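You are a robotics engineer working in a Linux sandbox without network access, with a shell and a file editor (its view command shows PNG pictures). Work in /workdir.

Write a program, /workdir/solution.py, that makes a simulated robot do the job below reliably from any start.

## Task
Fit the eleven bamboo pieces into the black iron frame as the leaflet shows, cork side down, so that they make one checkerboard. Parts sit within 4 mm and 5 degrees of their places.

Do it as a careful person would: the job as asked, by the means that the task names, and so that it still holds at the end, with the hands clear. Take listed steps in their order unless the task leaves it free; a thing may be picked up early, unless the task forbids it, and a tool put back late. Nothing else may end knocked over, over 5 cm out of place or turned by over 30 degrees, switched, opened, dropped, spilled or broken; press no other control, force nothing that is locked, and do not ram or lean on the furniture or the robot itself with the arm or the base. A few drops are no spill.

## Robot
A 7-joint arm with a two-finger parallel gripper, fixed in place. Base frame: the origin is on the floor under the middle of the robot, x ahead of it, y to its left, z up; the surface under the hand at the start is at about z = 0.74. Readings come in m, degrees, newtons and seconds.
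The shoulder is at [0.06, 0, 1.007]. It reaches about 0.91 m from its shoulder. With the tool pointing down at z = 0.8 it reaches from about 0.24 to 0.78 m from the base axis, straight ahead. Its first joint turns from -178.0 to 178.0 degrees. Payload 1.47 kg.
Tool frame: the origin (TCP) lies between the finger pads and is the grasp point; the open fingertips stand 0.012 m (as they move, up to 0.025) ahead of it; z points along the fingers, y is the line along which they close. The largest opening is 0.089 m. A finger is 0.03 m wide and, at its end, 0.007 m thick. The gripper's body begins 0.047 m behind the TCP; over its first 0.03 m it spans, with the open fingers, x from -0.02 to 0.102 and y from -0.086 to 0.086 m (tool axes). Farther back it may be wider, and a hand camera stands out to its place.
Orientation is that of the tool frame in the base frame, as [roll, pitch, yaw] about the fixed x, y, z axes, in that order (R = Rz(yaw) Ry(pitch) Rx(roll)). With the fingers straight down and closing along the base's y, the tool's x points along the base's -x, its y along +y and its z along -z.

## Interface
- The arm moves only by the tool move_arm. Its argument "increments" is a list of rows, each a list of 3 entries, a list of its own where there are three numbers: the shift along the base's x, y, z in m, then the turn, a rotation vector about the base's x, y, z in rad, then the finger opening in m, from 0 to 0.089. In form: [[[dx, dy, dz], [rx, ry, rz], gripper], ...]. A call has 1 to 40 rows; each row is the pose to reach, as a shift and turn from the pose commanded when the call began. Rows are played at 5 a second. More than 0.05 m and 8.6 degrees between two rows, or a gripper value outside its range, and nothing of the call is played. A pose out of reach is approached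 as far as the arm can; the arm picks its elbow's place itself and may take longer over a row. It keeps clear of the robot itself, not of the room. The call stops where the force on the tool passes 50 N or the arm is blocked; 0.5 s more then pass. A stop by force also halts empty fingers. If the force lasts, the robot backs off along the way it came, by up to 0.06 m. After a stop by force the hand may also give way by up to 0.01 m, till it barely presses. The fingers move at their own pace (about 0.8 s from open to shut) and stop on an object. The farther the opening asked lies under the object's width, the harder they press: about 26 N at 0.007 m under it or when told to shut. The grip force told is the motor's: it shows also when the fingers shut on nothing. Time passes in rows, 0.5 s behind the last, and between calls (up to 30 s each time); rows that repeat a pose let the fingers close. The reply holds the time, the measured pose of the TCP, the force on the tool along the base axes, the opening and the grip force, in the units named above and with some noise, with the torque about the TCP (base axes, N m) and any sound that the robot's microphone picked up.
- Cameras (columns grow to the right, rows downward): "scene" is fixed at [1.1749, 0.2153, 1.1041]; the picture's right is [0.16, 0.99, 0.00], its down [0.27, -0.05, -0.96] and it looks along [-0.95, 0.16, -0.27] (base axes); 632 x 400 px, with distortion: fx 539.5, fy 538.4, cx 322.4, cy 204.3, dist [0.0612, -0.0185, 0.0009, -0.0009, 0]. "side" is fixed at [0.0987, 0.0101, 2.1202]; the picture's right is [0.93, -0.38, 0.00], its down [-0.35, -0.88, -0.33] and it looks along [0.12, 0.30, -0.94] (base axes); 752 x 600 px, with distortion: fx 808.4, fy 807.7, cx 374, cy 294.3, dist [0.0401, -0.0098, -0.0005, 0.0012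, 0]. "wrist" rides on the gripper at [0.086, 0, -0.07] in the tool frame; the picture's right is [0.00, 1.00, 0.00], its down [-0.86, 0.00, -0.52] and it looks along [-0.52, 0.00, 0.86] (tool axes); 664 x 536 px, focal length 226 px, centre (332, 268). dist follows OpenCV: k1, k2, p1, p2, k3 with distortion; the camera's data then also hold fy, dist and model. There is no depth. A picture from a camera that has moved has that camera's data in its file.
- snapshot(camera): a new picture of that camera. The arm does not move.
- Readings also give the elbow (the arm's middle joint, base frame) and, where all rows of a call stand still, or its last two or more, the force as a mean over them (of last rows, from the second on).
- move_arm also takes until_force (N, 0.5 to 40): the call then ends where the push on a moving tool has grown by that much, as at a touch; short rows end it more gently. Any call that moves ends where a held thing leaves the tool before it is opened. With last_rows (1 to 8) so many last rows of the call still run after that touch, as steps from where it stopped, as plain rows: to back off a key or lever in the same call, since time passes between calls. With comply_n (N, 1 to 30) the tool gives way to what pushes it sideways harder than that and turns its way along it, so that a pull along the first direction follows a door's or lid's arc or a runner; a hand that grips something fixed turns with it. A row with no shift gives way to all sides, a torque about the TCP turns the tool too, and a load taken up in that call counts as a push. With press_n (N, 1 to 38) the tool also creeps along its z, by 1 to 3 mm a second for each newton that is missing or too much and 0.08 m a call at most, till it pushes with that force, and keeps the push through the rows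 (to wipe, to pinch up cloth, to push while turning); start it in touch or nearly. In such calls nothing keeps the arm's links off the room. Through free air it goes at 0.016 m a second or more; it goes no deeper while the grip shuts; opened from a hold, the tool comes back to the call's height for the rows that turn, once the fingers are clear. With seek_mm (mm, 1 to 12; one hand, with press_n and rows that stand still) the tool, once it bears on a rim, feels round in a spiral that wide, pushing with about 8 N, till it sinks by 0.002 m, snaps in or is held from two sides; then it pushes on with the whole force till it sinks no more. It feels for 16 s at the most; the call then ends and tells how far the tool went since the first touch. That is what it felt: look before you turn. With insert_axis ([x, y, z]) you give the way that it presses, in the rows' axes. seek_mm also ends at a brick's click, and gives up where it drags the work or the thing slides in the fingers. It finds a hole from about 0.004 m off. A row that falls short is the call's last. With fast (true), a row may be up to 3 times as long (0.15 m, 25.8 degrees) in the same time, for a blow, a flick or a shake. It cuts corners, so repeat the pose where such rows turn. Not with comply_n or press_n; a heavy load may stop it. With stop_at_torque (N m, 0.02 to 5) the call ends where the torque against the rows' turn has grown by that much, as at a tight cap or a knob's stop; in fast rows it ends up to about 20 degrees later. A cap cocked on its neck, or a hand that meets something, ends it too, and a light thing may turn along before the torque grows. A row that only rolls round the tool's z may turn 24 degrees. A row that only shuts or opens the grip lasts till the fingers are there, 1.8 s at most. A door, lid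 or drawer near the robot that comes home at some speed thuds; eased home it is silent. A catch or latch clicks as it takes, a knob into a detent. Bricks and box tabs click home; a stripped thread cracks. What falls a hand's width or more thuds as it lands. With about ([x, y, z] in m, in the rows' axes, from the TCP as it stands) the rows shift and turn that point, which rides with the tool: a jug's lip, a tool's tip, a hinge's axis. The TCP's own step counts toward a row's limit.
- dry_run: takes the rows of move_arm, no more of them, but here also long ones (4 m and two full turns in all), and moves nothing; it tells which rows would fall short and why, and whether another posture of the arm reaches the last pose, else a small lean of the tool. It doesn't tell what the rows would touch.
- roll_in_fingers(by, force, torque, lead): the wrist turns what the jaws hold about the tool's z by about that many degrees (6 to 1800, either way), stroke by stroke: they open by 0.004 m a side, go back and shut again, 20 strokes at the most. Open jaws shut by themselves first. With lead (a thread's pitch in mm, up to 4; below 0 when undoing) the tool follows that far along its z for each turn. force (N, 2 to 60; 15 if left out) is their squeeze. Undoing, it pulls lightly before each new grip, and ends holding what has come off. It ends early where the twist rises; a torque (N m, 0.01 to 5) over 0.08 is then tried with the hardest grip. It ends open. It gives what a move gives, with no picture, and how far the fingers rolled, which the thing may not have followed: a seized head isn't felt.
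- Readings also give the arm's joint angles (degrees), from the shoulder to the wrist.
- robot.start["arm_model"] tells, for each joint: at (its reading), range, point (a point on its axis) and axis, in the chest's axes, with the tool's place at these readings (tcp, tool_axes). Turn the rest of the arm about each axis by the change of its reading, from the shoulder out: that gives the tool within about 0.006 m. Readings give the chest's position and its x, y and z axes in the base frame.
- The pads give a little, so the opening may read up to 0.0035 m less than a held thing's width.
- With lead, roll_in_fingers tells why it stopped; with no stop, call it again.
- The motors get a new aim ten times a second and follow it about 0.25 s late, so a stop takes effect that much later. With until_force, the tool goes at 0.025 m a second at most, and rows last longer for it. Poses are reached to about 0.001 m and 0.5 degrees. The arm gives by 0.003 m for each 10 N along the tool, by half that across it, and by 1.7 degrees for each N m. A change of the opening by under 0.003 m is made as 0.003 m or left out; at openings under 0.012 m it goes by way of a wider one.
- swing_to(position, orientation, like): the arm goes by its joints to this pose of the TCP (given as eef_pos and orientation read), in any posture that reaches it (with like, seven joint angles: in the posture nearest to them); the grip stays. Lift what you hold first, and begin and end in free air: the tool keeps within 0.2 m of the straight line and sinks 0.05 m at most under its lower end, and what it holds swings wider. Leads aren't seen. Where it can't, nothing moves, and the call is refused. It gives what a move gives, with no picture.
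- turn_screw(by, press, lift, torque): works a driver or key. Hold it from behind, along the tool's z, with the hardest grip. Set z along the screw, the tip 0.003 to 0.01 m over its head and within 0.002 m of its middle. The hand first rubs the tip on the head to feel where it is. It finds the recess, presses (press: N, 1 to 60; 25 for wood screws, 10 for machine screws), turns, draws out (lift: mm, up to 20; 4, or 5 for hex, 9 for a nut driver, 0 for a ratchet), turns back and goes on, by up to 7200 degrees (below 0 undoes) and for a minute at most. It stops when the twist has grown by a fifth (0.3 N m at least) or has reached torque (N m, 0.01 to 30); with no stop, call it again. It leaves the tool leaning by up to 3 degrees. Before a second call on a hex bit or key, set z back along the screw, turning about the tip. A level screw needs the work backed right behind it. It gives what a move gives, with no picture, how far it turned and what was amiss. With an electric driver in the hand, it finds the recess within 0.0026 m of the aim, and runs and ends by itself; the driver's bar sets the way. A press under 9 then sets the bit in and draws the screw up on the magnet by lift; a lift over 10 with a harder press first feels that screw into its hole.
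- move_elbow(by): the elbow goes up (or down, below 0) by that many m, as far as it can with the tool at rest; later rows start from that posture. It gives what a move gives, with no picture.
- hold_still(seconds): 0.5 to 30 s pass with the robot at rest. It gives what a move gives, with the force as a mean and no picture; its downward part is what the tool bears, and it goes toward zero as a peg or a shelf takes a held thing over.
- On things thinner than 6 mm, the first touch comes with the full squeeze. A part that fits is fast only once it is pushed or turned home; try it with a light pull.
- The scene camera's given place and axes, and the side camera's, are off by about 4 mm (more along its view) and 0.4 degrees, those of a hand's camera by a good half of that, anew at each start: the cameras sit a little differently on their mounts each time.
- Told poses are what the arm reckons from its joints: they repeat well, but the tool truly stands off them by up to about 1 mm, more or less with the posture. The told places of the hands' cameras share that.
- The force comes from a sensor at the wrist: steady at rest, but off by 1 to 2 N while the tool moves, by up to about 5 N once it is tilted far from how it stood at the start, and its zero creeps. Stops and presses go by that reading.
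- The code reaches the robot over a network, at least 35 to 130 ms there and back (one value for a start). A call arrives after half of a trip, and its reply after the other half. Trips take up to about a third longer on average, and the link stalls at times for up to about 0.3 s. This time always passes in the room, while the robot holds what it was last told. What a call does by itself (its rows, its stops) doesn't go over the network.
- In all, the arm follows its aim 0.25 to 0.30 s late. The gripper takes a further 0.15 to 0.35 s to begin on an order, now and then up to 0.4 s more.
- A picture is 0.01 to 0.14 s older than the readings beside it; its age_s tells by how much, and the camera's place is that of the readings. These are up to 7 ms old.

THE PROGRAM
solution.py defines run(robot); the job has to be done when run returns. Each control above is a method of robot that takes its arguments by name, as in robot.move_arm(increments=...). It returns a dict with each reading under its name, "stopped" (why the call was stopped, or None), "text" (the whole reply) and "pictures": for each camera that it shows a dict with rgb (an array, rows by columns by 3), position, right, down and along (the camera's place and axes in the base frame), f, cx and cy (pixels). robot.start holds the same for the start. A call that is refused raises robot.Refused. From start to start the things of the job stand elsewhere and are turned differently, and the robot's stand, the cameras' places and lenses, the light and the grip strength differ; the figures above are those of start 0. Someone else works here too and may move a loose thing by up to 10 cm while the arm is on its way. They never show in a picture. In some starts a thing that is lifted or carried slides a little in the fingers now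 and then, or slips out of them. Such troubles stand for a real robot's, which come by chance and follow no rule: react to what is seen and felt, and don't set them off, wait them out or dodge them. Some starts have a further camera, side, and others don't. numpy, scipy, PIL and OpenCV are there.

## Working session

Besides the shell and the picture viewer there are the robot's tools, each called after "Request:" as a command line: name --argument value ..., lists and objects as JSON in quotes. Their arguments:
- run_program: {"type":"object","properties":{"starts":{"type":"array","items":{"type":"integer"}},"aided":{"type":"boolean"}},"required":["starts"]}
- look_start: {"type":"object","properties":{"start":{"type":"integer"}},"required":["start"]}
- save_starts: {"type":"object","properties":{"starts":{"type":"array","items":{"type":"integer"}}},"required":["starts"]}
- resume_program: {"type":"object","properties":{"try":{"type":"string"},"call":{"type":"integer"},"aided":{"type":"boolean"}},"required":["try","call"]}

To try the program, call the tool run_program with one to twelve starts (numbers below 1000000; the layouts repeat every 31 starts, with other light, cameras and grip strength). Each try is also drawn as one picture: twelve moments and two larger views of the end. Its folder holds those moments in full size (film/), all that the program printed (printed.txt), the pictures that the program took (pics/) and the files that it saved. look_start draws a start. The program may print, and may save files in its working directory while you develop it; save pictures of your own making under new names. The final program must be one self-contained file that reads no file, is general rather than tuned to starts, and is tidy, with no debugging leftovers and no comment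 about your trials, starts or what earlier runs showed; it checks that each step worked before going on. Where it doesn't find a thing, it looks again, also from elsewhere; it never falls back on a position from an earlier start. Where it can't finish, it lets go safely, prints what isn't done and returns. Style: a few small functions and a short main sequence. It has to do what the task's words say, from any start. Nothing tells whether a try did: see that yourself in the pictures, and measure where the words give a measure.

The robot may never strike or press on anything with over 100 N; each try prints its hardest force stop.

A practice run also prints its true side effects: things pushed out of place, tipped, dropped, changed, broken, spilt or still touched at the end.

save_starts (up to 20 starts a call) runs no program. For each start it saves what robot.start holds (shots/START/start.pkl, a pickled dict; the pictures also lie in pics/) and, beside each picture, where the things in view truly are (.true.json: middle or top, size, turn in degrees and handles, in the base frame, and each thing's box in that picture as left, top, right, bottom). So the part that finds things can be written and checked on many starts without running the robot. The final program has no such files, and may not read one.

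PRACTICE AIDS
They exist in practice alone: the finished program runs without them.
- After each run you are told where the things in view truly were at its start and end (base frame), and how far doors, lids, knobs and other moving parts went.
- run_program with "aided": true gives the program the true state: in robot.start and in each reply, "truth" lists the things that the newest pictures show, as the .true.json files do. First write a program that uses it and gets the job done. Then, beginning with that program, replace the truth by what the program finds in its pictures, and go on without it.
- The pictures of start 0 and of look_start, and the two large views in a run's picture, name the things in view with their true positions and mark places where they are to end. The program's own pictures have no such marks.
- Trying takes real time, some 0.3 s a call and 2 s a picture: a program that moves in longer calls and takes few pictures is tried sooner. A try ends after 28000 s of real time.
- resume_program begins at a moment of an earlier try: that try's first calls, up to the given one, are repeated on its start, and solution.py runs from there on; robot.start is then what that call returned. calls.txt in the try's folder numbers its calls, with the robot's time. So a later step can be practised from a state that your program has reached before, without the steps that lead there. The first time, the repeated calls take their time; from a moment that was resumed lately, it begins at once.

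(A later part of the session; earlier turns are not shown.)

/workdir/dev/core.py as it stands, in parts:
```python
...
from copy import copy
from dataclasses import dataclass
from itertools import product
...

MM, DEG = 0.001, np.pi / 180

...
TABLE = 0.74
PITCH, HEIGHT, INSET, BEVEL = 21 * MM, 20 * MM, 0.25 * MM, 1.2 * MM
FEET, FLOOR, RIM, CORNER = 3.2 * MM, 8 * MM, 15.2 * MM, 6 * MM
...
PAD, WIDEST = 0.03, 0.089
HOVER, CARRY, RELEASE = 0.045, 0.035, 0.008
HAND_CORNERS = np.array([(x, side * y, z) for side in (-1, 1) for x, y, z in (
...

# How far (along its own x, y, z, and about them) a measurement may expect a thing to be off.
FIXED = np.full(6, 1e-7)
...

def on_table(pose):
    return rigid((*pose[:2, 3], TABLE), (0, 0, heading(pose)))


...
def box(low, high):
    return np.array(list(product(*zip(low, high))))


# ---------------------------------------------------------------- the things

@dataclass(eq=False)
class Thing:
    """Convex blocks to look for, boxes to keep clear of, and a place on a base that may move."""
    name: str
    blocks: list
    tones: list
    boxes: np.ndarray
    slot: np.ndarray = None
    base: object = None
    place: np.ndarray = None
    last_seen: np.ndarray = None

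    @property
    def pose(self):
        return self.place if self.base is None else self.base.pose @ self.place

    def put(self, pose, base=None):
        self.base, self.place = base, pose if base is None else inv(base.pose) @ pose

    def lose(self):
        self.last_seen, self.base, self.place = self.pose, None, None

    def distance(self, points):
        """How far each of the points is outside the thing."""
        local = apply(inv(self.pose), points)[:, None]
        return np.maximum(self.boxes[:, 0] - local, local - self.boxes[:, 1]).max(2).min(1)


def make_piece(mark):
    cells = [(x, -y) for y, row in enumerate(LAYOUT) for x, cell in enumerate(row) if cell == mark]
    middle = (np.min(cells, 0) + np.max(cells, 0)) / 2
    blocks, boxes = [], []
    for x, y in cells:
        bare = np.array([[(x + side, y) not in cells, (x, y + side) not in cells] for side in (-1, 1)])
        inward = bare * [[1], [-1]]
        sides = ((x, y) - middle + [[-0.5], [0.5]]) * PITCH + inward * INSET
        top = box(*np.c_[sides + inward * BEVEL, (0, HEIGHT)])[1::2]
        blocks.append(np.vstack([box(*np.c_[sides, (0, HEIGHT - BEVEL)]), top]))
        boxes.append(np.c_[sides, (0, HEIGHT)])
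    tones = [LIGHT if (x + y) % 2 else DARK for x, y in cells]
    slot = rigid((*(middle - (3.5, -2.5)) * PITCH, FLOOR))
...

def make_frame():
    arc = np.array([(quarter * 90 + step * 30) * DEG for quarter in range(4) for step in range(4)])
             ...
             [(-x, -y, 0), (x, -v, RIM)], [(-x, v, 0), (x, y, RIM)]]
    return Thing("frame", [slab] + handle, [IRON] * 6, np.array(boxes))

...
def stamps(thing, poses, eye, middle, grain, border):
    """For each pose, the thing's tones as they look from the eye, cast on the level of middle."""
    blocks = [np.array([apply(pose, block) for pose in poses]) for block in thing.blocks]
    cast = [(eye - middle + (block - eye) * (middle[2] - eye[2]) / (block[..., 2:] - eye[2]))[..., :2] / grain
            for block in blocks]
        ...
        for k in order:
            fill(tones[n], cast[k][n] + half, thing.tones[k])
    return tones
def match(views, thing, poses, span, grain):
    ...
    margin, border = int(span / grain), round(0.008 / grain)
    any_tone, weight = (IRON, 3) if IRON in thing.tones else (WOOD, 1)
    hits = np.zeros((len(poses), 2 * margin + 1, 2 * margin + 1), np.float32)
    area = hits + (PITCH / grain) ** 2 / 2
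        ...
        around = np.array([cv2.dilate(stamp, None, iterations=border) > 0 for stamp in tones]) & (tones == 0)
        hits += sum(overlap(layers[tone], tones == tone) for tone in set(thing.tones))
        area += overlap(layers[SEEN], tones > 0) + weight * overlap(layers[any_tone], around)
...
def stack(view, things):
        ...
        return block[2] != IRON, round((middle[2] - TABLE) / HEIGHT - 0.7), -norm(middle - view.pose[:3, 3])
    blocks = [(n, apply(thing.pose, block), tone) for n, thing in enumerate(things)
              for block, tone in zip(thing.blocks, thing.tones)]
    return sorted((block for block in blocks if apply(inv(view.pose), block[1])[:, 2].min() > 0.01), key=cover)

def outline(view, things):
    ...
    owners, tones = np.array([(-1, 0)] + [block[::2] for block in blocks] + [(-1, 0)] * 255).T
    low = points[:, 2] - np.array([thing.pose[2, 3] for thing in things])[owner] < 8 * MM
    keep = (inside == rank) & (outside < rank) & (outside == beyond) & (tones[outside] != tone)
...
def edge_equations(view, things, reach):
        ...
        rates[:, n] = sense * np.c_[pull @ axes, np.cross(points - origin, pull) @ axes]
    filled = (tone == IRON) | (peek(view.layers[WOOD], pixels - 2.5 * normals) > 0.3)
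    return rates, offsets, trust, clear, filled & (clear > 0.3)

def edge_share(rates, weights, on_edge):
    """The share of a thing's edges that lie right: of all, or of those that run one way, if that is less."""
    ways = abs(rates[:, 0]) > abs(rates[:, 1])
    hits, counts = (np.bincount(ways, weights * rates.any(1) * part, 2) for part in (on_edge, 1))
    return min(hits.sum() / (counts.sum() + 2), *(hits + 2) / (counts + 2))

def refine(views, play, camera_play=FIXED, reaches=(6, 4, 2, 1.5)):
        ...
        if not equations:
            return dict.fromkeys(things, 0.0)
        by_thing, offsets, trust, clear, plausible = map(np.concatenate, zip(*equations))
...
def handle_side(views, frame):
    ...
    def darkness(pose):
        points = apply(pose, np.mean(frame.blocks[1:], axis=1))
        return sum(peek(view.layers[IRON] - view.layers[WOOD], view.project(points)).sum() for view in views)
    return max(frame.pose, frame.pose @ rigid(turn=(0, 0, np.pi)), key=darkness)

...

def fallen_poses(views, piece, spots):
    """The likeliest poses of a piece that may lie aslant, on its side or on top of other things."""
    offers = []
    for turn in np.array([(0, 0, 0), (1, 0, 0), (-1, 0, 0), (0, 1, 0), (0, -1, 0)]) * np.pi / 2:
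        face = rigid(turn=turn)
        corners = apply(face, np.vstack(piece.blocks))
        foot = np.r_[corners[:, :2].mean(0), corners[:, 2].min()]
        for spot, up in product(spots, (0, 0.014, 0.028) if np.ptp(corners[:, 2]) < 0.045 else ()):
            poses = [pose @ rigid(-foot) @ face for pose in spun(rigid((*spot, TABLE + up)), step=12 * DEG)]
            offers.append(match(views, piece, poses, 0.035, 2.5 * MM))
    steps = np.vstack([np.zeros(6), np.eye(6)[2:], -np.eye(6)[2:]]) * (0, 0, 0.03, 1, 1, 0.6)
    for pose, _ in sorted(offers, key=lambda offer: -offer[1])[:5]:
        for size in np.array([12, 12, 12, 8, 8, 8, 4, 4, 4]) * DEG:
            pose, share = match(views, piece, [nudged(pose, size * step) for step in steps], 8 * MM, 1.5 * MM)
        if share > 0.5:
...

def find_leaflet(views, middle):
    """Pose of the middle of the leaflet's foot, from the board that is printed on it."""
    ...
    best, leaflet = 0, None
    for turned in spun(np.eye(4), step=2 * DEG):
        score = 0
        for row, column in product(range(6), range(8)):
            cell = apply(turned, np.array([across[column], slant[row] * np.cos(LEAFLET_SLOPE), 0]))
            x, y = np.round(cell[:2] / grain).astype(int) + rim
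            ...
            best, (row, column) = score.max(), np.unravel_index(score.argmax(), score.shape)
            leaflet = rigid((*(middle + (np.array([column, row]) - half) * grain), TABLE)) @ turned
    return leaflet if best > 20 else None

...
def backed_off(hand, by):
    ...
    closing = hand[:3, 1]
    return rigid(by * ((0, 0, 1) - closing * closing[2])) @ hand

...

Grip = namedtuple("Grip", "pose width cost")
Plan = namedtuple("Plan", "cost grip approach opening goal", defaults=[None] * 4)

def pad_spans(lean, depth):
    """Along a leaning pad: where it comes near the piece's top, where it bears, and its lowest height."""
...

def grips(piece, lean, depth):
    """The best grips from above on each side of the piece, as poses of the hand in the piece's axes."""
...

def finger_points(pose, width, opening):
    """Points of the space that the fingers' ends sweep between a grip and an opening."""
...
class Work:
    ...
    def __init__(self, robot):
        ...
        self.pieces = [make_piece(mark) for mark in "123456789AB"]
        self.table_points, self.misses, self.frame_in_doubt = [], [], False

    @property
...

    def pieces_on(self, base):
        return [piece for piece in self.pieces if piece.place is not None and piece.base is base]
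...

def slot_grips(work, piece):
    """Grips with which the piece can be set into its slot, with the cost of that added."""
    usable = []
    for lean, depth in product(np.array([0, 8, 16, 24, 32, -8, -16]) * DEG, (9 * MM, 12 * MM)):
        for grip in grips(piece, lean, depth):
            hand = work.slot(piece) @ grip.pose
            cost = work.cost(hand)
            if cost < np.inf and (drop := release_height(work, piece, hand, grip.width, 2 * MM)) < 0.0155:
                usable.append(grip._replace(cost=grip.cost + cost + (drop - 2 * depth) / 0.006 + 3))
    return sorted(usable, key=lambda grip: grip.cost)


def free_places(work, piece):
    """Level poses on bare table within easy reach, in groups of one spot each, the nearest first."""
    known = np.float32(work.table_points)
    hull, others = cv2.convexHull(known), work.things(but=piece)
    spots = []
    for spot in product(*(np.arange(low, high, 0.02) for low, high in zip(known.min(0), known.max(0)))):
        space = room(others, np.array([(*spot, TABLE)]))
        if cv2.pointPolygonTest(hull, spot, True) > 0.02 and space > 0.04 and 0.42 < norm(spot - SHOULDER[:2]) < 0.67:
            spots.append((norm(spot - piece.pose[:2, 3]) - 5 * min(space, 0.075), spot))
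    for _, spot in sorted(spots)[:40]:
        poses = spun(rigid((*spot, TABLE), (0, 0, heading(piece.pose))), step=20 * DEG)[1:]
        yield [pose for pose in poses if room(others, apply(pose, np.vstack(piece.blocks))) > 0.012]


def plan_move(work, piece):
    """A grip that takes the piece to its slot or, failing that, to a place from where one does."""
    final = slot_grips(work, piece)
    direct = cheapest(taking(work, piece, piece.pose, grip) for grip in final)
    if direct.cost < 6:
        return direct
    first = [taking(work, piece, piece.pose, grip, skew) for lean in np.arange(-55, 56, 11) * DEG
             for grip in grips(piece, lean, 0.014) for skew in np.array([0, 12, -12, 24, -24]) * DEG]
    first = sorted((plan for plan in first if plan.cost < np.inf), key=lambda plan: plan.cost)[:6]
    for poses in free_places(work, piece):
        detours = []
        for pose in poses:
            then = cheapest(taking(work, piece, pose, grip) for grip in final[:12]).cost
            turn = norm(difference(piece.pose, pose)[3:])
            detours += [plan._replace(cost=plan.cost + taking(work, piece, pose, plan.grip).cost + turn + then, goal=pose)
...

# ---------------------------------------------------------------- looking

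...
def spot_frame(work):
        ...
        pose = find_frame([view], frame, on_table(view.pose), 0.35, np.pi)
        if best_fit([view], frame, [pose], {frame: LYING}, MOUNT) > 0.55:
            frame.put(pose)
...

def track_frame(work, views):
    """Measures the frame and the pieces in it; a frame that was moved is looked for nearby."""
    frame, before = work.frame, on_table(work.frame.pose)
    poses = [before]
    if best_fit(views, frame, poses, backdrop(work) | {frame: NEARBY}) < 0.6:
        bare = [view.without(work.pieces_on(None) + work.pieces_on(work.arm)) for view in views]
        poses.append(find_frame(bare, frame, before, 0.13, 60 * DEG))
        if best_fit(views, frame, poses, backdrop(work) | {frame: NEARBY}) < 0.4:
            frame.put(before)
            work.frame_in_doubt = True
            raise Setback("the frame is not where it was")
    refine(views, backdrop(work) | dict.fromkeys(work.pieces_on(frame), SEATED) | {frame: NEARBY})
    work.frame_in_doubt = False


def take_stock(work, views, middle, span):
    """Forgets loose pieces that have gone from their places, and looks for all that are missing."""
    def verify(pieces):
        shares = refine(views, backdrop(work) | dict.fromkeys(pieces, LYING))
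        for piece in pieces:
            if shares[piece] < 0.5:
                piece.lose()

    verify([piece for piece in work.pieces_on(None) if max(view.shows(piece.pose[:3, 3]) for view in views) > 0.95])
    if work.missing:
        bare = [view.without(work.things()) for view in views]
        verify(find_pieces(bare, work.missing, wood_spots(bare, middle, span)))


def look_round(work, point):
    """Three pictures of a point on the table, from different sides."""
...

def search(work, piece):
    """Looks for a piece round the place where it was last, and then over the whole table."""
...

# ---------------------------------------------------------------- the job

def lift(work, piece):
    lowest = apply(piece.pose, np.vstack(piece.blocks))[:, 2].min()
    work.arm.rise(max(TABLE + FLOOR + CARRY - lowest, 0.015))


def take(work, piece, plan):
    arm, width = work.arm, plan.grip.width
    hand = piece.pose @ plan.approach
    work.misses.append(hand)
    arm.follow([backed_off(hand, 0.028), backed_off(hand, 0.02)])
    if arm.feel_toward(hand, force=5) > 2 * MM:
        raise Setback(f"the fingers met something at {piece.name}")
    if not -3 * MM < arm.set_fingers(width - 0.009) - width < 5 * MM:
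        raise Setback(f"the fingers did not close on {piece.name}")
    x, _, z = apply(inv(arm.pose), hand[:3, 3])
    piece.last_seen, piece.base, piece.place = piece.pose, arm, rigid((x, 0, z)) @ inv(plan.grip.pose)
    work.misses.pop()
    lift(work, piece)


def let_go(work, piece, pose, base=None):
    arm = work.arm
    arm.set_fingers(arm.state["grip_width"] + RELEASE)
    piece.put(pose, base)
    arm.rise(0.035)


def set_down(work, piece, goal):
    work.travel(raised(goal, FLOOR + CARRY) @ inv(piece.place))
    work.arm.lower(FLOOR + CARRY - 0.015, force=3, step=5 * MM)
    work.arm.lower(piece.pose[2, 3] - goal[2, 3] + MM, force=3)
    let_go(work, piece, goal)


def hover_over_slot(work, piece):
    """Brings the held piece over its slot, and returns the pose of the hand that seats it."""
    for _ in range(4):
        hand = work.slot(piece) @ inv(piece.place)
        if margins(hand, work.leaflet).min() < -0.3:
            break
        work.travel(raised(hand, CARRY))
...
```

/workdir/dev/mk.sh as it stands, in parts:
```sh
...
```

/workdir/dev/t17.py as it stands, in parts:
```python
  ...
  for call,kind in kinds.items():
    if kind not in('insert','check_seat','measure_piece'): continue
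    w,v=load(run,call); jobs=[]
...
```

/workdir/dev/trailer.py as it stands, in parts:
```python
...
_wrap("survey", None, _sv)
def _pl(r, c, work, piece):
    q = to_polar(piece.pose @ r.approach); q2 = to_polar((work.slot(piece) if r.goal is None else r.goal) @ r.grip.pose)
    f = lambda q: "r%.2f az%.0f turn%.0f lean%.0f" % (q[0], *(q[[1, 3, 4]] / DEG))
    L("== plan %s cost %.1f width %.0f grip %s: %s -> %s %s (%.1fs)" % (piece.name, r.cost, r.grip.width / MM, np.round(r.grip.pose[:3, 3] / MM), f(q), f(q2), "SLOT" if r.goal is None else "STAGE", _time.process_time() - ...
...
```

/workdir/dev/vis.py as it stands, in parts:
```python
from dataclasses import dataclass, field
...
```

View /workdir/dev/g.png

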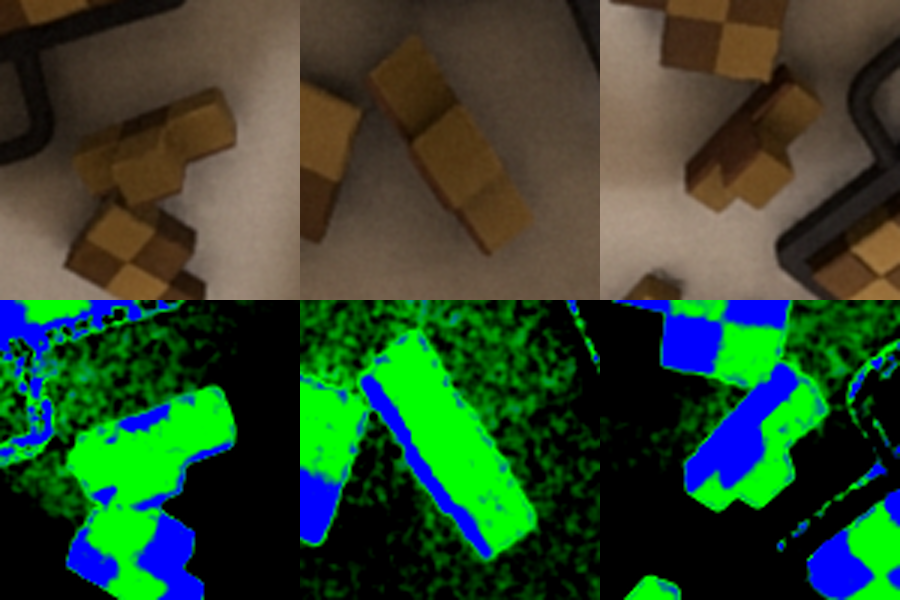

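```bash
cd /workdir/dev; cat > ed3.py <<'E'
s=open('core.py').read()
def rep(a,b,n=1):
    global s
    assert s.count(a)>=1,a
    assert n==0 or s.count(a)==n,(a,s.count(a))
    s=s.replace(a,b)
def between(a,b,new):
    global s
    i=s.index(a); j=s.index(b,i) if b else len(s); s=s[:i]+new+s[j:]

rep("from dataclasses import dataclass","from dataclasses import dataclass, field")
rep("PITCH, HEIGHT, INSET, BEVEL = 21 * MM, 20 * MM, 0.25 * MM, 1.2 * MM","PITCH, HEIGHT, INSET, BEVEL, CORK = 21 * MM, 20 * MM, 0.25 * MM, 1.2 * MM, 2 * MM")
rep("HOVER, CARRY, RELEASE = 0.045, 0.035, 0.008","HOVER, CARRY, ENGAGED, RELEASE = 0.045, 0.035, 0.0135, 0.008")
rep('''def on_table(pose):''','''def turned(axis, angle):
    return rigid(turn=np.multiply(axis, angle))


def on_table(pose):''')
rep('''    return np.array(list(product(*zip(low, high))))
''','''    return np.array(list(product(*zip(low, high))))


# The turns that lay a piece on its cork, on each of its sides, and on its top.
UPRIGHT, *FALLEN = (turned(axis, np.pi / 2) for axis in (
    (0, 0, 0), (1, 0, 0), (-1, 0, 0), (0, 1, 0), (0, -1, 0), (2, 0, 0)))


def resting_face(pose):
    return max([UPRIGHT, *FALLEN], key=lambda face: face[2, :3] @ pose[2, :3])
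''')
between('@dataclass(eq=False)','def make_frame','''@dataclass(eq=False)
class Thing:
    """Convex blocks to look for, boxes to keep clear of, and a place on a base that may move."""
    name: str
    blocks: list
    boxes: np.ndarray
    underside: list = field(default_factory=list)
    slot: np.ndarray = None
    base: object = None
    place: np.ndarray = None
    last_seen: np.ndarray = None

    @property
    def pose(self):
        return self.place if self.base is None else self.base.pose @ self.place

    def put(self, pose, base=None):
        self.base, self.place = base, pose if base is None else inv(base.pose) @ pose

    def lose(self):
        self.last_seen, self.base, self.place = self.pose, None, None

    def corners(self, pose):
        return apply(pose, np.vstack([box(*ends) for ends in self.boxes]))

    def visible_blocks(self, pose):
        return self.blocks + (self.underside if pose[2, 2] < 0.6 else [])

    def stood(self, turn, spot, level=TABLE):
        """The pose in which the thing, turned so, stands on a spot."""
        corners = self.corners(turn)
        return rigid((*spot - corners[:, :2].mean(0), level - corners[:, 2].min())) @ turn

    def distance(self, points):
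        """How far each of the points is outside the thing."""
        local = apply(inv(self.pose), points)[..., None, :]
        return np.maximum(self.boxes[:, 0] - local, local - self.boxes[:, 1]).max(-1).min(-1)


def make_piece(mark):
    cells = [(x, -y) for y, row in enumerate(LAYOUT) for x, cell in enumerate(row) if cell == mark]
    middle = (np.min(cells, 0) + np.max(cells, 0)) / 2
    blocks, corks, boxes = [], [], []
    for x, y in cells:
        bare = np.array([[(x + side, y) not in cells, (x, y + side) not in cells] for side in (-1, 1)])
        inward = bare * [[1], [-1]]
        sides = ((x, y) - middle + [[-0.5], [0.5]]) * PITCH + inward * INSET
        wood, narrow = box(*np.c_[sides, (CORK, HEIGHT - BEVEL)]), box(*np.c_[sides + inward * BEVEL, (0, HEIGHT)])
        blocks.append((np.vstack([wood, narrow[1::2]]), LIGHT if (x + y) % 2 else DARK))
        corks.append((np.vstack([wood[::2], narrow[::2]]), DARK))
        boxes.append(np.c_[sides, (0, HEIGHT)])
    slot = rigid((*(middle - (3.5, -2.5)) * PITCH, FLOOR))
    return Thing(f"piece {int(mark, 16)}", blocks, np.array(boxes), corks, slot)


''')
rep('''return Thing("frame", [slab] + handle, [IRON] * 6, np.array(boxes))''','''return Thing("frame", [(corners, IRON) for corners in [slab] + handle], np.array(boxes))''')
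rep('''    blocks = [np.array([apply(pose, block) for pose in poses]) for block in thing.blocks]
''','''    shapes, shades = zip(*thing.visible_blocks(poses[0]))
    blocks = [np.array([apply(pose, corners) for pose in poses]) for corners in shapes]
''')
rep("thing.tones[k])","shades[k])")
rep('''    any_tone, weight = (IRON, 3) if IRON in thing.tones else (WOOD, 1)
''','''    own_tones, any_tone, weight = ((LIGHT, DARK), WOOD, 1) if thing.underside else ((IRON,), IRON, 3)
''')
rep("for tone in set(thing.tones))","for tone in own_tones)")
rep('''    blocks = [(n, apply(thing.pose, block), tone) for n, thing in enumerate(things)
              for block, tone in zip(thing.blocks, thing.tones)]
''','''    poses = [thing.pose for thing in things]
    blocks = [(n, apply(pose, corners), tone) for n, pose in enumerate(poses)
              for corners, tone in things[n].visible_blocks(pose)]
''')
rep("np.array([thing.pose[2, 3] for thing in things])[owner] < 8 * MM","np.array([thing.corners(thing.pose)[:, 2].min() for thing in things])[owner] < 8 * MM")
rep('''    filled = (tone == IRON) | (peek(view.layers[WOOD], pixels - 2.5 * normals) > 0.3)
''','''    filled = np.where(tone == IRON, peek(view.layers[IRON], pixels + 4 * normals) < 0.9,
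                      peek(view.layers[WOOD], pixels - 2.5 * normals) > 0.3)
''')
rep('''    """The share of a thing's edges that lie right: of all, or of those that run one way, if that is less."""
''','''    """The share of a thing's edges that lie right, of all or of those that run one way; UNSEEN without any."""
''')
rep("min(hits.sum() / (counts.sum() + 2), *(hits + 2) / (counts + 2))","min((hits.sum() + 4 * UNSEEN) / (counts.sum() + 4), *(hits + 2) / (counts + 2))")
rep("dict.fromkeys(things, 0.0)","dict.fromkeys(things, UNSEEN)")
rep('''# How far (along''','''# Shares of a thing's edges that lie where they should.
WRONG, UNSEEN, RIGHT = 0.45, 0.55, 0.65

# How far (along''')
rep("points = apply(pose, np.mean(frame.blocks[1:], axis=1))","points = apply(pose, np.array([corners.mean(0) for corners, _ in frame.blocks[1:]]))")
rep("frame.pose @ rigid(turn=(0, 0, np.pi)), key","frame.pose @ turned(UP, np.pi), key")
rep("MM, DEG = 0.001, np.pi / 180","MM, DEG, UP = 0.001, np.pi / 180, np.array([0, 0, 1])")
between('def fallen_poses','def find_leaflet','''def fallen_poses(views, piece, spots):
    """The likeliest poses of a piece that may lie aslant, on any face or on top of other things."""
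    offers = [match(views, piece, spun(piece.stood(face, spot, TABLE + up), step=12 * DEG), 0.035, 2.5 * MM)
              for face, spot, up in product([UPRIGHT, *FALLEN], spots, (0, 0.014, 0.028))
              if np.ptp(piece.corners(face)[:, 2]) + up < 0.075]
    steps = np.vstack([np.zeros(6), np.eye(6)[2:], -np.eye(6)[2:]]) * (0, 0, 0.03, 1, 1, 0.6)
    for pose, _ in sorted(offers, key=lambda offer: -offer[1])[:6]:
        for size in np.array([12, 12, 12, 8, 8, 8, 4, 4, 4]) * DEG:
            pose, share = match(views, piece, [nudged(pose, size * step) for step in steps], 8 * MM, 1.5 * MM)
        if share > 0.5:
            yield pose


''')
rep("for turned in spun(np.eye(4), step=2 * DEG):","for turn in spun(np.eye(4), step=2 * DEG):")
rep("cell = apply(turned, ","cell = apply(turn, ")
rep("TABLE)) @ turned\n","TABLE)) @ turn\n")
rep("by * ((0, 0, 1) - closing * closing[2])","by * (UP - closing * closing[2])")
between('Grip = namedtuple','def pad_spans','''# The hand's pose in the piece's axes, and how the piece is turned when put down, unless it goes to its slot.
Grip = namedtuple("Grip", "pose width cost outcome", defaults=[None])
Plan = namedtuple("Plan", "cost grip approach opening", defaults=[None] * 3)


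''')
between('def grips(','def finger_points','''def grips(piece, face, lean, depth):
    """The best grips from above on each side of a piece that rests on a face."""
    near, bearing, lowest = pad_spans(lean, depth)
    for quarter in range(4):
        basis = inv(face) @ turned(UP, quarter * np.pi / 2)
        cells = np.sort(piece.boxes @ basis[:3, :3], axis=1)
        middle, top, options = cells.mean((0, 1)), cells[:, 1, 2].max(), []
        for x in np.arange(-0.06, 0.06, 1.5 * MM):
            if found := walls(cells[cells[:, 1, 2] > top - MM], near + x, bearing + x):
                left, right, start, end = found
                cost = (3 * max(1 - (end - start) / 0.018, 0) + abs((start + end) / 2 - middle[0]) / 0.02
                        + ((right - left) / 0.05) ** 2 + abs(lean) / (15 * DEG))
                tip = hand_pose((x, (left + right) / 2, top - depth - lowest), 0, lean)
                options.append((x, Grip(basis @ tip @ rigid(-UP * fingertip(right - left)), right - left, cost)))
        while options:
            best_x, best = min(options, key=lambda option: option[1].cost)
            options = [option for option in options if abs(option[0] - best_x) > 0.012]
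            yield best


def all_grips(piece, face):
    return [grip._replace(outcome=face) for lean in np.arange(-55, 56, 11) * DEG
            for grip in grips(piece, face, lean, 0.014)]


''')
rep('''        self.table_points, self.misses, self.frame_in_doubt = [], [], False
''','''        self.table_points, self.misses, self.staged, self.pressed = [], [], set(), set()
        self.board_in_doubt = False
''')
between('def slot_grips',"# ---------------------------------------------------------------- looking",'''def slot_grips(work, piece):
    """Grips with which the piece can be set into its slot, with the cost of that added."""
    for lean, depth in product(np.array([0, 8, 16, 24, 32, 40, -8, -16]) * DEG, (9 * MM, 12 * MM)):
        for grip in grips(piece, UPRIGHT, lean, depth):
            hand = work.slot(piece) @ grip.pose
            cost = work.cost(hand)
            if cost < np.inf and (drop := release_height(work, piece, hand, grip.width, 2 * MM)) < 0.0155:
                yield grip._replace(cost=grip.cost + cost + (drop - 2 * depth) / 0.006 + 3)


def tipping_grips(piece, face):
    """Grips with which a fallen piece can be tipped so far that it comes down nearer to upright."""
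    corners, weight = piece.corners(face), apply(face, piece.boxes.mean((0, 1)))
    for grip, sense in product(all_grips(piece, face), (1, -1)):
        axis = sense * (face @ grip.pose)[:3, 1]
        balance = np.arctan2(((corners - weight) @ np.cross(axis, UP)).max(), weight[2] - corners[:, 2].min())
        if (turned(axis, np.pi / 2) @ face)[2, 2] > face[2, 2] + 0.5:
            for angle in np.linspace(min(balance + 22 * DEG, 86 * DEG), np.pi / 2, 3):
                tipped = turned(axis, angle) @ face
                hand = piece.stood(tipped, np.zeros(2)) @ grip.pose
                if margins(hand, None)[-1] > 0.2:
                    yield grip._replace(cost=grip.cost + 3 * (2 - hand[2, 2] ** 2 - angle), outcome=tipped)


def useful_grips(work, piece, face):
    usable = slot_grips(work, piece) if face is UPRIGHT else tipping_grips(piece, face)
    return sorted(usable, key=lambda grip: grip.cost)


def plan_shift(work, piece):
    """A grip that merely takes the piece away from where it lies."""
    return cheapest(taking(work, piece, piece.pose, grip, skew * DEG)
                    for grip in all_grips(piece, resting_face(piece.pose)) for skew in (0, 12, -12, 24, -24))


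def plan_move(work, piece):
    """The piece to take next and how: this one, toward its slot or aside, or else one that is in its way."""
    useful = useful_grips(work, piece, resting_face(piece.pose))
    direct = cheapest(taking(work, piece, piece.pose, grip) for grip in useful)
    if direct.grip and (piece in work.staged or direct.cost < max(useful[0].cost + 3, 6)):
        return piece, direct
    neighbours = sorted(work.pieces_on(None), key=lambda other: room([other], piece.corners(piece.pose)))
    for mover in [piece] + [other for other in neighbours if other is not piece][:1]:
        if useful and room([mover], piece.corners(piece.pose)) < 0.04 and (plan := plan_shift(work, mover)).grip:
            return mover, plan
    raise Setback(f"no grip reaches {piece.name} and its slot")


def free_spots(work, piece):
    """Spots of bare table within easy reach, the nearest and roomiest first."""
    known = np.float32(work.table_points)
    hull, spots = cv2.convexHull(known), []
    for spot in product(*(np.arange(low, high, 0.02) for low, high in zip(known.min(0), known.max(0)))):
        space = room(work.things(but=piece), np.array([(*spot, TABLE)]))
        if cv2.pointPolygonTest(hull, spot, True) > 0.02 and space > 0.04 and 0.42 < norm(spot - SHOULDER[:2]) < 0.67:
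            spots.append((norm(spot - piece.pose[:2, 3]) - 5 * min(space, 0.075), spot))
    return [spot for _, spot in sorted(spots)]


def resting_place(work, piece, outcome):
    """The pose on bare table to which the held piece is best brought, to be taken from there again."""
    held = Grip(inv(piece.place), work.arm.state["grip_width"], 0)
    then, options = useful_grips(work, piece, resting_face(outcome))[:12], []
    for spot in free_spots(work, piece)[:40]:
        for pose in (piece.stood(turn, spot) for turn in spun(outcome, step=20 * DEG)[1:]):
            cost = taking(work, piece, pose, held).cost + norm(difference(piece.pose, pose)[3:])
            if cost < np.inf and room(work.things(but=piece), piece.corners(pose)) > 0.012:
                again = cheapest(taking(work, piece, pose, grip) for grip in then).cost
                options.append((cost + min(again, 30), pose))
        if any(cost < 30 for cost, _ in options):
            break
    if not options:
        raise Setback(f"there is no room to put {piece.name} down")
    return min(options, key=lambda option: option[0])[1]


def way_in(work, piece):
    """The pose near its slot at which the piece has most room to come down between the others."""
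    shares = np.array(list(product((0, 0.15, 0.85, 1), (0, 0.15, 0.85, 1), [0.5])))
    points = np.vstack([low + shares * (high - low) for low, high in piece.boxes])
    best = np.zeros(3)
    for step in (1, 1, 0.25):
        changes = best + step * np.array(list(product(range(-2, 3), range(-2, 3), (-1, 0, 1))))
        poses = [work.slot(piece) @ rigid((x * MM, y * MM, 0), (0, 0, turn * DEG)) for x, y, turn in changes]
        gaps = [other.distance(np.array([apply(pose, points) for pose in poses])) for other in work.pieces_on(work.frame)]
        costs = sum(np.exp(-gap / (0.7 * MM)).sum(1) for gap in gaps) + changes ** 2 @ (0.1, 0.1, 0.6)
        best = changes[costs.argmin()]
    return poses[costs.argmin()]


''')
rep("{frame: LYING}, MOUNT) > 0.55","{frame: LYING}, MOUNT) > RIGHT")
between('def track_frame','def look_round','''def track_frame(work, views):
    """Measures the frame and the pieces in it; a frame that was moved is looked for nearby."""
    frame, before = work.frame, on_table(work.frame.pose)
    play = backdrop(work) | {frame: NEARBY}
    if best_fit(views, frame, [before], play) < RIGHT:
        bare = [view.without(work.pieces_on(None) + work.pieces_on(work.arm)) for view in views]
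        if best_fit(views, frame, [before, find_frame(bare, frame, before, 0.13, 60 * DEG)], play) <= UNSEEN:
            frame.put(before)
            work.board_in_doubt = True
            raise Setback("the frame is not where it was")
    refine(views, play | dict.fromkeys(work.pieces_on(frame), SEATED))


def take_stock(work, views, middle, span):
    """Forgets loose pieces that have gone from their places, and looks for all that are missing."""
    def verify(pieces, least):
        shares = refine(views, backdrop(work) | dict.fromkeys(pieces, LYING))
        for piece in pieces:
            if shares[piece] < least:
                piece.lose()

    verify([piece for piece in work.pieces_on(None) if norm(piece.pose[:2, 3] - middle) < span], WRONG)
    if work.missing:
        bare = [view.without(work.things()) for view in views]
        verify(find_pieces(bare, work.missing, wood_spots(bare, middle, span)), RIGHT)


''')
between('def search',"# ---------------------------------------------------------------- the job",'''def accept_if_seated(work, piece):
    """Counts a piece as seated if it lies flat in the frame, near enough to its slot, and tells whether it does."""
    off = abs(difference(work.slot(piece), piece.pose))
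    seated = norm(off[:2]) < 3.5 * MM and off[2] < 2 * MM and norm(off[3:5]) < 2.5 * DEG and off[5] < 4 * DEG
    if seated:
        piece.put(piece.pose, work.frame)
        piece.place = rigid((*piece.place[:2, 3], FLOOR), (0, 0, heading(piece.place)))
    return seated


def search(work, piece):
    """Looks for a piece round the place where it was last, and then over the whole table."""
    middle = work.frame.pose[:2, 3]
    points = [] if piece.last_seen is None else [piece.last_seen[:2, 3]]
    points += [from_polar(0.6, bearing_of(middle) + aside * DEG, 0)[:2, 3] for aside in (0, -30, 30)]
    for point in points:
        views = look_round(work, point)
        take_stock(work, views, point, 0.25)
        if piece.place is not None:
            return
        bare = [view.without(work.things()) for view in views]
        spots = sorted(wood_spots(bare, point, 0.25), key=lambda spot: norm(spot - point))[:2]
        poses = list(fallen_poses(bare, piece, [point, *spots]))
        if poses and best_fit(views, piece, poses, backdrop(work) | {piece: FREE}) > UNSEEN:
            accept_if_seated(work, piece)
            return
        piece.place = None
    raise Setback(f"{piece.name} is not to be seen")


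def measure_piece(work, piece):
    """Measures a lying piece from close by, and tells whether it is still about where it was."""
    view, before = work.arm.look(), piece.pose
    bare = view.without(work.things(but=piece))
    pose, _ = match([bare], piece, spun(before, 20 * DEG, 4 * DEG), 0.025, 1.5 * MM)
    play = NEARBY if close(before, on_table(before), 2 * MM, DEG) else SETTLING
    if best_fit([view], piece, [before, pose], backdrop(work) | {piece: play}) <= UNSEEN:
        piece.put(before)
        piece.lose()
        raise Setback(f"{piece.name} is not where it was")
    return close(before, piece.pose, 6 * MM, 5 * DEG)


def measure_held(work, view, piece):
    """Between the pads a piece can slide, and turn about the line along which they close."""
    closing, before = abs(piece.place[1, :3]), piece.pose
    play = backdrop(work) | {piece: np.r_[3 * MM - 2 * MM * closing, 0.2 * DEG + 3 * DEG * closing]}
    if best_fit([view], piece, [before], play) < RIGHT or not close(before, piece.pose, 3 * MM, 3 * DEG):
        piece.put(before, work.arm)
        raise Setback(f"{piece.name} has slid in the fingers")


def check_seats(work, views, pieces, least):
    """Makes sure that the pieces sit in their slots; those that do not have to be found anew."""
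    track_frame(work, views)
    for piece in pieces:
        share = best_fit(views, piece, [piece.pose], backdrop(work) | {piece: SETTLING})
        if share < least or not accept_if_seated(work, piece):
            piece.lose()
    if work.missing:
        raise Setback(f"{work.missing[0].name} does not sit in its slot")


def inspect(work):
    work.board_in_doubt = False
    check_seats(work, look_round(work, work.frame.pose[:2, 3]), work.pieces_on(work.frame), UNSEEN)


''')
between('def lift(',None,'''def lift(work, piece):
    work.arm.rise(max(TABLE + FLOOR + CARRY - piece.corners(piece.pose)[:, 2].min(), 0.015))


def take(work, piece, plan):
    arm, width = work.arm, plan.grip.width
    hand = piece.pose @ plan.approach
    work.misses.append(hand)
    arm.follow([backed_off(hand, 0.028), backed_off(hand, 0.02)])
    if arm.feel_toward(hand, force=5) > 2 * MM:
        raise Setback(f"the fingers met something at {piece.name}")
    if not -3 * MM < arm.set_fingers(width - 0.009) - width < 5 * MM:
        raise Setback(f"the fingers did not close on {piece.name}")
    x, _, z = apply(inv(arm.pose), hand[:3, 3])
    piece.base, piece.place = arm, rigid((x, 0, z)) @ inv(plan.grip.pose)
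    work.misses.pop()
    work.pressed.discard(piece)
    lift(work, piece)


def let_go(work, piece, pose, base=None):
    arm = work.arm
    arm.set_fingers(arm.state["grip_width"] + RELEASE)
    piece.put(pose, base)
    arm.rise(0.035)


def set_down(work, piece, outcome):
    """Puts the held piece on bare table; unless it is upright, it has to be found there anew."""
    goal = resting_place(work, piece, outcome)
    work.travel(raised(goal, FLOOR + CARRY) @ inv(piece.place))
    work.arm.lower(FLOOR + CARRY - 0.015, force=3, step=5 * MM)
    work.arm.lower(piece.corners(piece.pose)[:, 2].min() - TABLE + MM, force=3)
    let_go(work, piece, goal)
    work.staged.add(piece)
    if outcome is not UPRIGHT:
        piece.lose()


def hover_over_slot(work, piece):
    """Brings the held piece over its slot, and measures both."""
    for _ in range(4):
        hand = work.slot(piece) @ inv(piece.place)
        if margins(hand, work.leaflet).min() < -0.3:
            break
        work.travel(raised(hand, CARRY))
        view = work.arm.look()
        measure_held(work, view, piece)
        track_frame(work, [view])
        if close(hand, work.slot(piece) @ inv(piece.place), 4 * MM, 4 * DEG):
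            return
    raise Setback(f"this grip does not bring {piece.name} to its slot")


def insert(work, piece):
    """Lowers the piece where there is most room, draws it home sideways and lets it go."""
    arm = work.arm
    for _ in range(2):
        hover_over_slot(work, piece)
        entry, home = (pose @ inv(piece.place) for pose in (way_in(work, piece), work.slot(piece)))
        arm.settle(raised(entry, HEIGHT + 4 * MM))
        if arm.lower(arm.pose[2, 3] - home[2, 3] - ENGAGED, force=10, step=MM) < 1.3 * MM:
            change = difference(arm.pose, raised(home, ENGAGED))
            arm.play([change / 2, change, change])
            height = release_height(work, piece, home, arm.state["grip_width"], 0)
            arm.lower(max(ENGAGED - height, 0), force=6, step=1.5 * MM)
            let_go(work, piece, work.slot(piece), work.frame)
            check_seats(work, [arm.look()], [piece], UNSEEN)
            return
        lift(work, piece)
    work.misses.append(home)
    work.board_in_doubt = True
    raise Setback(f"{piece.name} did not go in")


def press(work, piece):
    """Presses with shut fingers on the highest cell of a piece that stands proud of its slot."""
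    top = max(apply(piece.pose, piece.boxes.mean(1) + UP * HEIGHT / 2), key=lambda point: point[2])
    hands = [hand_pose(top, yaw * DEG, lean * DEG) @ rigid(-UP * fingertip(0))
             for yaw, lean in product(range(0, 360, 30), (0, 12, 24))]
    work.arm.opening = 0
    work.travel(raised(min(hands, key=lambda hand: work.cost(hand) + 20 * hand[2, 2]), 0.03))
    work.arm.lower(top[2] - TABLE - FLOOR - HEIGHT + 0.033, force=12, step=MM)
    work.arm.rise(0.04)
    work.pressed.add(piece)
    piece.lose()


def advance(work, piece):
    """Brings a loose piece one move nearer to sitting in its slot."""
    off = difference(work.slot(piece), piece.pose)
    if piece not in work.pressed and norm(off[:2]) < 3.5 * MM and off[2] < 0.015 and norm(off[3:]) < 15 * DEG:
        return press(work, piece)
    piece, plan = plan_move(work, piece)
    work.arm.opening = plan.opening
    work.travel(backed_off(piece.pose @ plan.approach, HOVER))
    if measure_piece(work, piece):
        take(work, piece, plan)
        if plan.grip.outcome is None:
            insert(work, piece)
        else:
            set_down(work, piece, plan.grip.outcome)


def recover(work):
    """After a setback: puts down what the hand still holds, lifts it clear and sets the arm upright."""
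    arm = work.arm
    for piece in work.pieces_on(arm):
        if arm.holding:
            lift(work, piece)
            set_down(work, piece, resting_face(piece.pose))
        else:
            piece.lose()
    arm.set_fingers(arm.state["grip_width"] + RELEASE)
    arm.rise(max(TABLE + 0.1 - arm.pose[2, 3], 0))
    if abs(arm.state["joint angles"][4]) > 45:
        arm.rise(0.12)
        arm.raise_elbow()


def next_step(work):
    """Does the next thing that is to be done, and tells whether the board is complete."""
    waiting = work.waiting
    if work.frame.place is None:
        survey(work)
    elif work.missing:
        search(work, work.missing[0])
    elif work.board_in_doubt or not waiting:
        inspect(work)
    else:
        advance(work, waiting[0])
    return not waiting


def run(robot):
    work, trouble, fewest, steps_since_progress = Work(robot), None, 11, 0
    while steps_since_progress < 30:
        try:
            if trouble:
                recover(work)
            trouble = None
            if next_step(work):
                return
        except (Setback, robot.Refused) as setback:
            trouble = setback
        steps_since_progress = 0 if len(work.waiting) < fewest else steps_since_progress + 1
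        fewest = min(fewest, len(work.waiting))
    work.arm.rise(0.1)
''')
rep('''    def pieces_on(self, base):''','''    @property
    def waiting(self):
        return [piece for piece in self.pieces if piece.base is not self.frame]

    def pieces_on(self, base):''')
open('core.py','w').write(s)
t=open('trailer.py').read()
t=t.replace('''def _pl(r, c, work, piece):
    q = to_polar(piece.pose @ r.approach); q2 = to_polar((work.slot(piece) if r.goal is None else r.goal) @ r.grip.pose)
''','''def _pl(r, c, work, piece):
    piece, r = r; q = to_polar(piece.pose @ r.approach); q2 = to_polar(work.slot(piece) @ r.grip.pose)
''').replace('''"SLOT" if r.goal is None else "STAGE"''','''"SLOT" if r.grip.outcome is None else "STAGE" if r.grip.outcome is resting_face(piece.pose) else "TIP STAGE"''')
t=t.replace('"check_seat", "next_step"','"check_seats", "inspect", "press", "next_step"')
t=t.replace('''for _n in ("search"''','''_wrap("way_in", None, lambda r, c, w, p: L("    way in", _mm(difference(p.slot, inv(w.frame.pose) @ r))))
_wrap("resting_place", lambda *a: _time.process_time(), lambda r, c, w, p, o: L("    resting place", np.round(r[:3, 3], 3), "hand", np.round(to_polar(r @ inv(p.place)) / (1, DEG, 1, DEG, DEG, DEG), 2), "%.1fs" % (_time.process_time() - c)))
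for _n in ("search"''')
open('trailer.py','w').write(t)
E
python ed3.py && python -c "import core" && sed -i "s/'check_seat'/'check_seat','check_seats'/" t17.py && time python t17.py 012 | grep -v "^     0.[89]"
```

```text
('frame', 'right') 109 [0.47 0.53 0.64 0.87 0.94 0.98 0.98]
     0.47 012_start20 19 [1.4, 0.1]
     0.52 012_start20 34 [1.1, 0.1]
     0.53 012_start12 35 [0.4, 0.4]
     0.56 012_start12 20 [0.6, 0.4]
     0.56 012_start26 36 [1.2, 0.2]
('frame', 'wrong') 384 [0.01 0.01 0.02 0.05 0.24 0.41 0.56]
     0.47 012_start15 52 [-3.9, -41.7, -0.0, -0.1, -0.1, -0.2]
     0.48 012_start20 344 [-1.6, -19.5, 0.0, 0.0, 0.1, 0.0]
     0.48 012_start20 456 [-1.7, -19.5, -0.1, 0.0, -0.1, -0.1]
     0.5 012_start9 96 [-0.4, 10.1, 0.0, -0.0, -0.0, -0.0]
     0.53 012_start26 165 [-1.6, -22.4, -0.0, -0.0, -0.0, 0.3]
     0.56 012_start20 26 [2.8, -0.2, 0.0, -0.0, 0.0, -0.1]
('held', 'off') 3 [0.24 0.26 0.33 0.71 0.88 0.91 0.92]
     0.24 012_start9 252 [3.7, 0.4]
     0.71 012_start9 185 [3.7, 0.3]
('held', 'right') 70 [0.75 0.81 0.9  0.95 0.97 0.97 0.97]
     0.75 012_start1 96 [0.6, 1.0]
     0.79 012_start26 209 [1.3, 0.6]
('held', 'wrong') 119 [0.07 0.09 0.12 0.33 0.82 0.93 0.93]
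('lying', 'off') 1 [0.04 0.04 0.04 0.04 0.04 0.04 0.04]
     0.04 012_start12 251 [75.0, 3.6]
('lying', 'right') 83 [0.8  0.83 0.86 0.94 0.96 0.97 0.97]
('lying', 'wrong') 279 [0.02 0.03 0.05 0.09 0.25 0.37 0.55]
     0.37 012_start26 159 [-8.7, -28.1, 0.1, -0.0, -0.0, 1.9]
     0.38 012_start9 103 [27.6, 10.5, -0.0, 0.0, 0.0, -3.2]
     0.43 012_start9 30 [-14.3, -58.0, 0.0, -0.0, -0.0, -0.7]
     0.52 012_start26 203 [-17.4, -9.1, 0.2, 0.0, -0.0, 1.1]
     0.52 012_start9 19 [19.7, 22.0, -0.0, -0.0, -0.0, -1.8]
     0.55 012_start9 245 [2.7, 18.8, 0.1, -0.0, -0.0, 1.7]
real	1m18.208s
user	2m31.343s
sys	0m0.190s
```

```bash
cd /workdir/dev; cat > t18.py <<'E'
from off import *
for run,call in [('012_start20',19),('012_start20',34),('012_start12',35),('012_start26',36),('012_start26',19),('012_start9',96),('012_start15',107),('012_start1',110),('011_start0',20)]:
    looks=pickle.load(open(f'/workdir/runs/{run}/looks.pkl','rb')); call=max(k for k in looks if k<=call)
    w,v=load(run,call); best_fit([v],w.frame,[w.frame.pose],backdrop(w)|{w.frame:NEARBY})
    P,n,o,t,_=outline(v,w.things()); k=t==IRON; P,n=P[k],n[k]; uv=v.project(P); g=v.rgb.mean(2)
    r=peek(g,uv+4*n)/peek(g,uv-4*n)
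    L=apply(inv(w.frame.pose),P); L2=np.c_[np.clip(L[:,:2],-POCKET,POCKET),np.full(len(L),RIM)]; u2=v.project(apply(w.frame.pose,L2))
    r2=peek(g,u2+4*n)/peek(g,u2-4*n); r3=peek(g,uv+4*n)/np.median(peek(g,uv-4*n)); r4=peek(g,u2+4*n)/np.median(peek(g,u2-4*n))
    f=lambda r:np.percentile(r,[5,25,50,75,95]).round(1)
    print(run,call,f(r),f(r2),'|',f(r3),f(r4))
E
python t18.py
```

```text
012_start20 19 [1.  1.5 2.6 3.  3.4] [ 0.6  1.4  3.8  6.3 13.6] | [0.8 1.4 2.2 3.2 4. ] [2.4 3.4 4.3 4.8 6.4]
012_start20 34 [1.2 1.9 2.5 2.9 3.6] [ 1.   1.8  5.6  8.8 16.5] | [0.6 1.1 2.5 4.9 5.4] [2.6 3.8 4.7 7.1 9.5]
012_start12 35 [1.  1.6 2.8 3.2 3.7] [ 1.   1.5  4.3  8.3 17.9] | [0.5 0.9 3.1 3.5 3.9] [ 2.2  3.4  4.9  5.4 10. ]
012_start26 36 [0.8 1.1 3.  3.5 3.9] [ 0.8  1.4  3.   6.3 16.3] | [0.5 0.8 2.7 4.3 4.7] [1.6 2.9 3.5 4.8 5.6]
012_start26 19 [0.8 1.4 2.7 3.1 3.5] [ 1.   1.2  3.8  6.  11. ] | [0.6 1.  2.9 4.4 4.6] [1.6 3.  4.5 5.  5.4]
012_start9 96 [1.9 2.1 2.5 2.9 3.6] [ 1.1  1.2  3.  14.6 43.4] | [1.5 1.9 2.1 2.9 3.1] [1.9 3.3 5.  5.3 5.6]
012_start15 107 [2.2 2.3 2.5 2.8 3.2] [ 1.1  1.2  1.3 10.  40.4] | [1.  2.3 2.3 2.9 3.2] [0.5 1.3 1.5 1.5 1.6]
012_start1 110 [2.4 2.7 3.  4.  4.7] [ 0.2  1.   1.2  1.9 12.9] | [1.  2.4 2.9 3.2 3.4] [0.4 1.  1.2 1.3 2.2]
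011_start0 19 [1.1 1.5 3.  3.3 5.3] [0.5 1.1 2.2 4.9 8.3] | [0.7 1.  3.5 5.  5.2] [1.4 1.8 2.8 4.  4.2]/workdir/dev/t18.py:8: RuntimeWarning: divide by zero encountered in divide
  r2=peek(g,u2+4*n)/peek(g,u2-4*n); r3=peek(g,uv+4*n)/np.median(peek(g,uv-4*n)); r4=peek(g,u2+4*n)/np.median(peek(g,u2-4*n))
```

```bash
cd /workdir/dev; python - <<'E'
s=open('core.py').read()
a='''    filled = np.where(tone == IRON, peek(view.layers[IRON], pixels + 4 * normals) < 0.9,
                      peek(view.layers[WOOD], pixels - 2.5 * normals) > 0.3)
'''
assert a in s
s=s.replace(a,'''    filled = (tone == IRON) | (peek(view.layers[WOOD], pixels - 2.5 * normals) > 0.3)
''')
open('core.py','w').write(s)
E
cat > t19.py <<'E'
"""take_stock on logged look_round triples; way_in; righting plans"""
from off import *
import re
NM="stepped zigzag crooked notched tee corner angle square long hooked thick".split()
for run in ['012_start20','012_start9','012_start15']:
    looks=pickle.load(open(f'/workdir/runs/{run}/looks.pkl','rb')); ks=sorted(looks); done=0
    for a,b,c in zip(ks,ks[1:],ks[2:]):
        if b==a+2 and c==b+2 and a>12 and abs(looks[a]['arm'][2,3]-.92)<.01 and done<5:
            done+=1
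            vs=[load(run,k)[1] for k in (a,b)]; w,v=load(run,c); vs.append(v)
            sh=refine(vs,backdrop(w)|dict.fromkeys(w.pieces_on(None),LYING))
            mid=w.arm.pose[:2,3]
            print(run,a,' '.join('%s:%.2f(%.0fcm,e%.0f)'%(p.name[6:],sh[p],100*norm(p.pose[:2,3]-mid),1000*norm(p.pose[:2,3]-w.truth[NM[int(p.name[6:])-1]+' bamboo piece']['centre'][:2])) for p in w.pieces_on(None)))
for run,call in [('012_start1',110),('012_start1',19),('012_start12',251),('011_start0',190)]:
    looks=pickle.load(open(f'/workdir/runs/{run}/looks.pkl','rb')); call=max(k for k in looks if k<=call)
    w,v=load(run,call); p=w.waiting[0]; t=time.time(); print(p.name,np.round(difference(w.slot(p),way_in(w,p))[[0,1,5]]/(MM,MM,DEG),2),round(time.time()-t,2))
w,v=load('012_start15',146); w.frame_in_doubt=False
vs=[load('012_start15',k)[1] for k in (142,144,146)]
import core; core.look_round=lambda work,point:vs
p=w.pieces[4]; p.last_seen=rigid((.42,.47,.78)); t=time.time(); search(w,p); print(np.round(p.pose,3),time.time()-t)
t=time.time(); q,pl=plan_move(w,p); print(q.name,pl.cost,pl.grip.width,np.round(pl.grip.outcome,2),np.round(to_polar(q.pose@pl.approach)/(1,DEG,1,DEG,DEG,DEG),2),time.time()-t)
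E
python t19.py
```

```text
012_start20 52 4:0.75(57cm,e1) 5:0.98(30cm,e2) 6:0.55(61cm,e0) 7:0.93(50cm,e1) 8:0.97(29cm,e1) 9:0.55(38cm,e1) 10:0.97(21cm,e1) 11:0.92(37cm,e1)
012_start20 59 3:0.94(48cm,e1) 5:0.97(21cm,e1) 7:0.97(10cm,e0) 8:0.95(25cm,e1) 9:0.80(34cm,e1) 10:0.55(43cm,e1) 11:0.55(51cm,e1)
012_start20 61 3:0.96(15cm,e0) 4:0.94(42cm,e1) 5:0.67(19cm,e1) 6:0.93(43cm,e1) 7:0.97(39cm,e0) 8:0.97(11cm,e1) 9:0.95(17cm,e1)
012_start20 63 3:0.96(9cm,e0) 4:0.97(45cm,e1) 5:0.65(19cm,e1) 6:0.92(47cm,e1) 7:0.94(40cm,e1) 8:0.97(15cm,e1) 9:0.98(24cm,e1)
012_start20 65 3:0.97(7cm,e0) 4:0.93(52cm,e2) 5:0.93(26cm,e2) 6:0.55(53cm,e0) 7:0.93(47cm,e1) 8:0.98(21cm,e1) 9:0.98(25cm,e1)
012_start9 13 1:0.94(32cm,e1) 2:0.96(16cm,e1) 3:0.96(20cm,e0) 4:0.94(30cm,e1) 5:0.91(7cm,e0) 6:0.94(25cm,e0) 7:0.72(34cm,e1) 9:0.97(14cm,e0) 10:0.97(17cm,e0) 11:0.98(13cm,e0)
012_start9 15 1:0.97(1cm,e0) 2:0.95(39cm,e1) 3:0.96(51cm,e0) 4:0.87(7cm,e0) 5:0.90(37cm,e0) 6:0.95(21cm,e0) 7:0.97(20cm,e1) 8:0.96(29cm,e0) 9:0.95(43cm,e1) 10:0.96(47cm,e0) 11:0.97(31cm,e0)
012_start9 69 4:0.84(55cm,e1) 5:0.97(23cm,e1) 6:0.55(46cm,e0) 7:0.55(55cm,e0) 8:0.61(38cm,e1) 9:0.96(16cm,e1) 10:0.97(17cm,e0) 11:0.81(30cm,e0)
012_start9 71 3:0.91(3cm,e0) 4:0.84(51cm,e1) 5:0.94(22cm,e1) 6:0.89(40cm,e0) 7:0.69(49cm,e1) 8:0.94(32cm,e0) 9:0.97(11cm,e1) 10:0.95(19cm,e1) 11:0.97(25cm,e0)
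012_start9 121 5:0.92(8cm,e1) 6:0.90(24cm,e0) 7:0.84(33cm,e1) 8:0.98(22cm,e0) 9:0.96(17cm,e1) 10:0.97(18cm,e1) 11:0.97(14cm,e0)
012_start15 142 6:0.75(40cm,e1) 7:0.83(34cm,e0) 8:0.89(18cm,e1) 9:0.92(17cm,e1) 10:0.91(27cm,e0) 11:0.96(1cm,e0)
piece 6 [-2.11  1.91  0.  ] 0.02
piece 1 [0. 0. 0.] 0.0
piece 9 [ 0.03 -2.75  0.  ] 0.04
piece 11 [ 3.23 -2.03  0.  ] 0.06
[[ 0.054  0.055  0.997  0.401]
 [ 0.024 -0.998  0.054  0.457]
 [ 0.998  0.021 -0.055  0.761]
 [ 0.     0.     0.     1.   ]] 2.65806245803833
piece 5 2.3018692224524213 0.020499999999999997 [[ 0.82 -0.   -0.58  0.  ]
 [-0.    1.   -0.    0.  ]
 [ 0.58  0.    0.82  0.  ]
 [ 0.    0.    0.    1.  ]] [  0.58  52.72   0.79 -49.56  -3.14  -1.23] 0.14633727073669434
```

```bash
cd /workdir/dev; ./mk.sh trailer.py
```

```text
built
```

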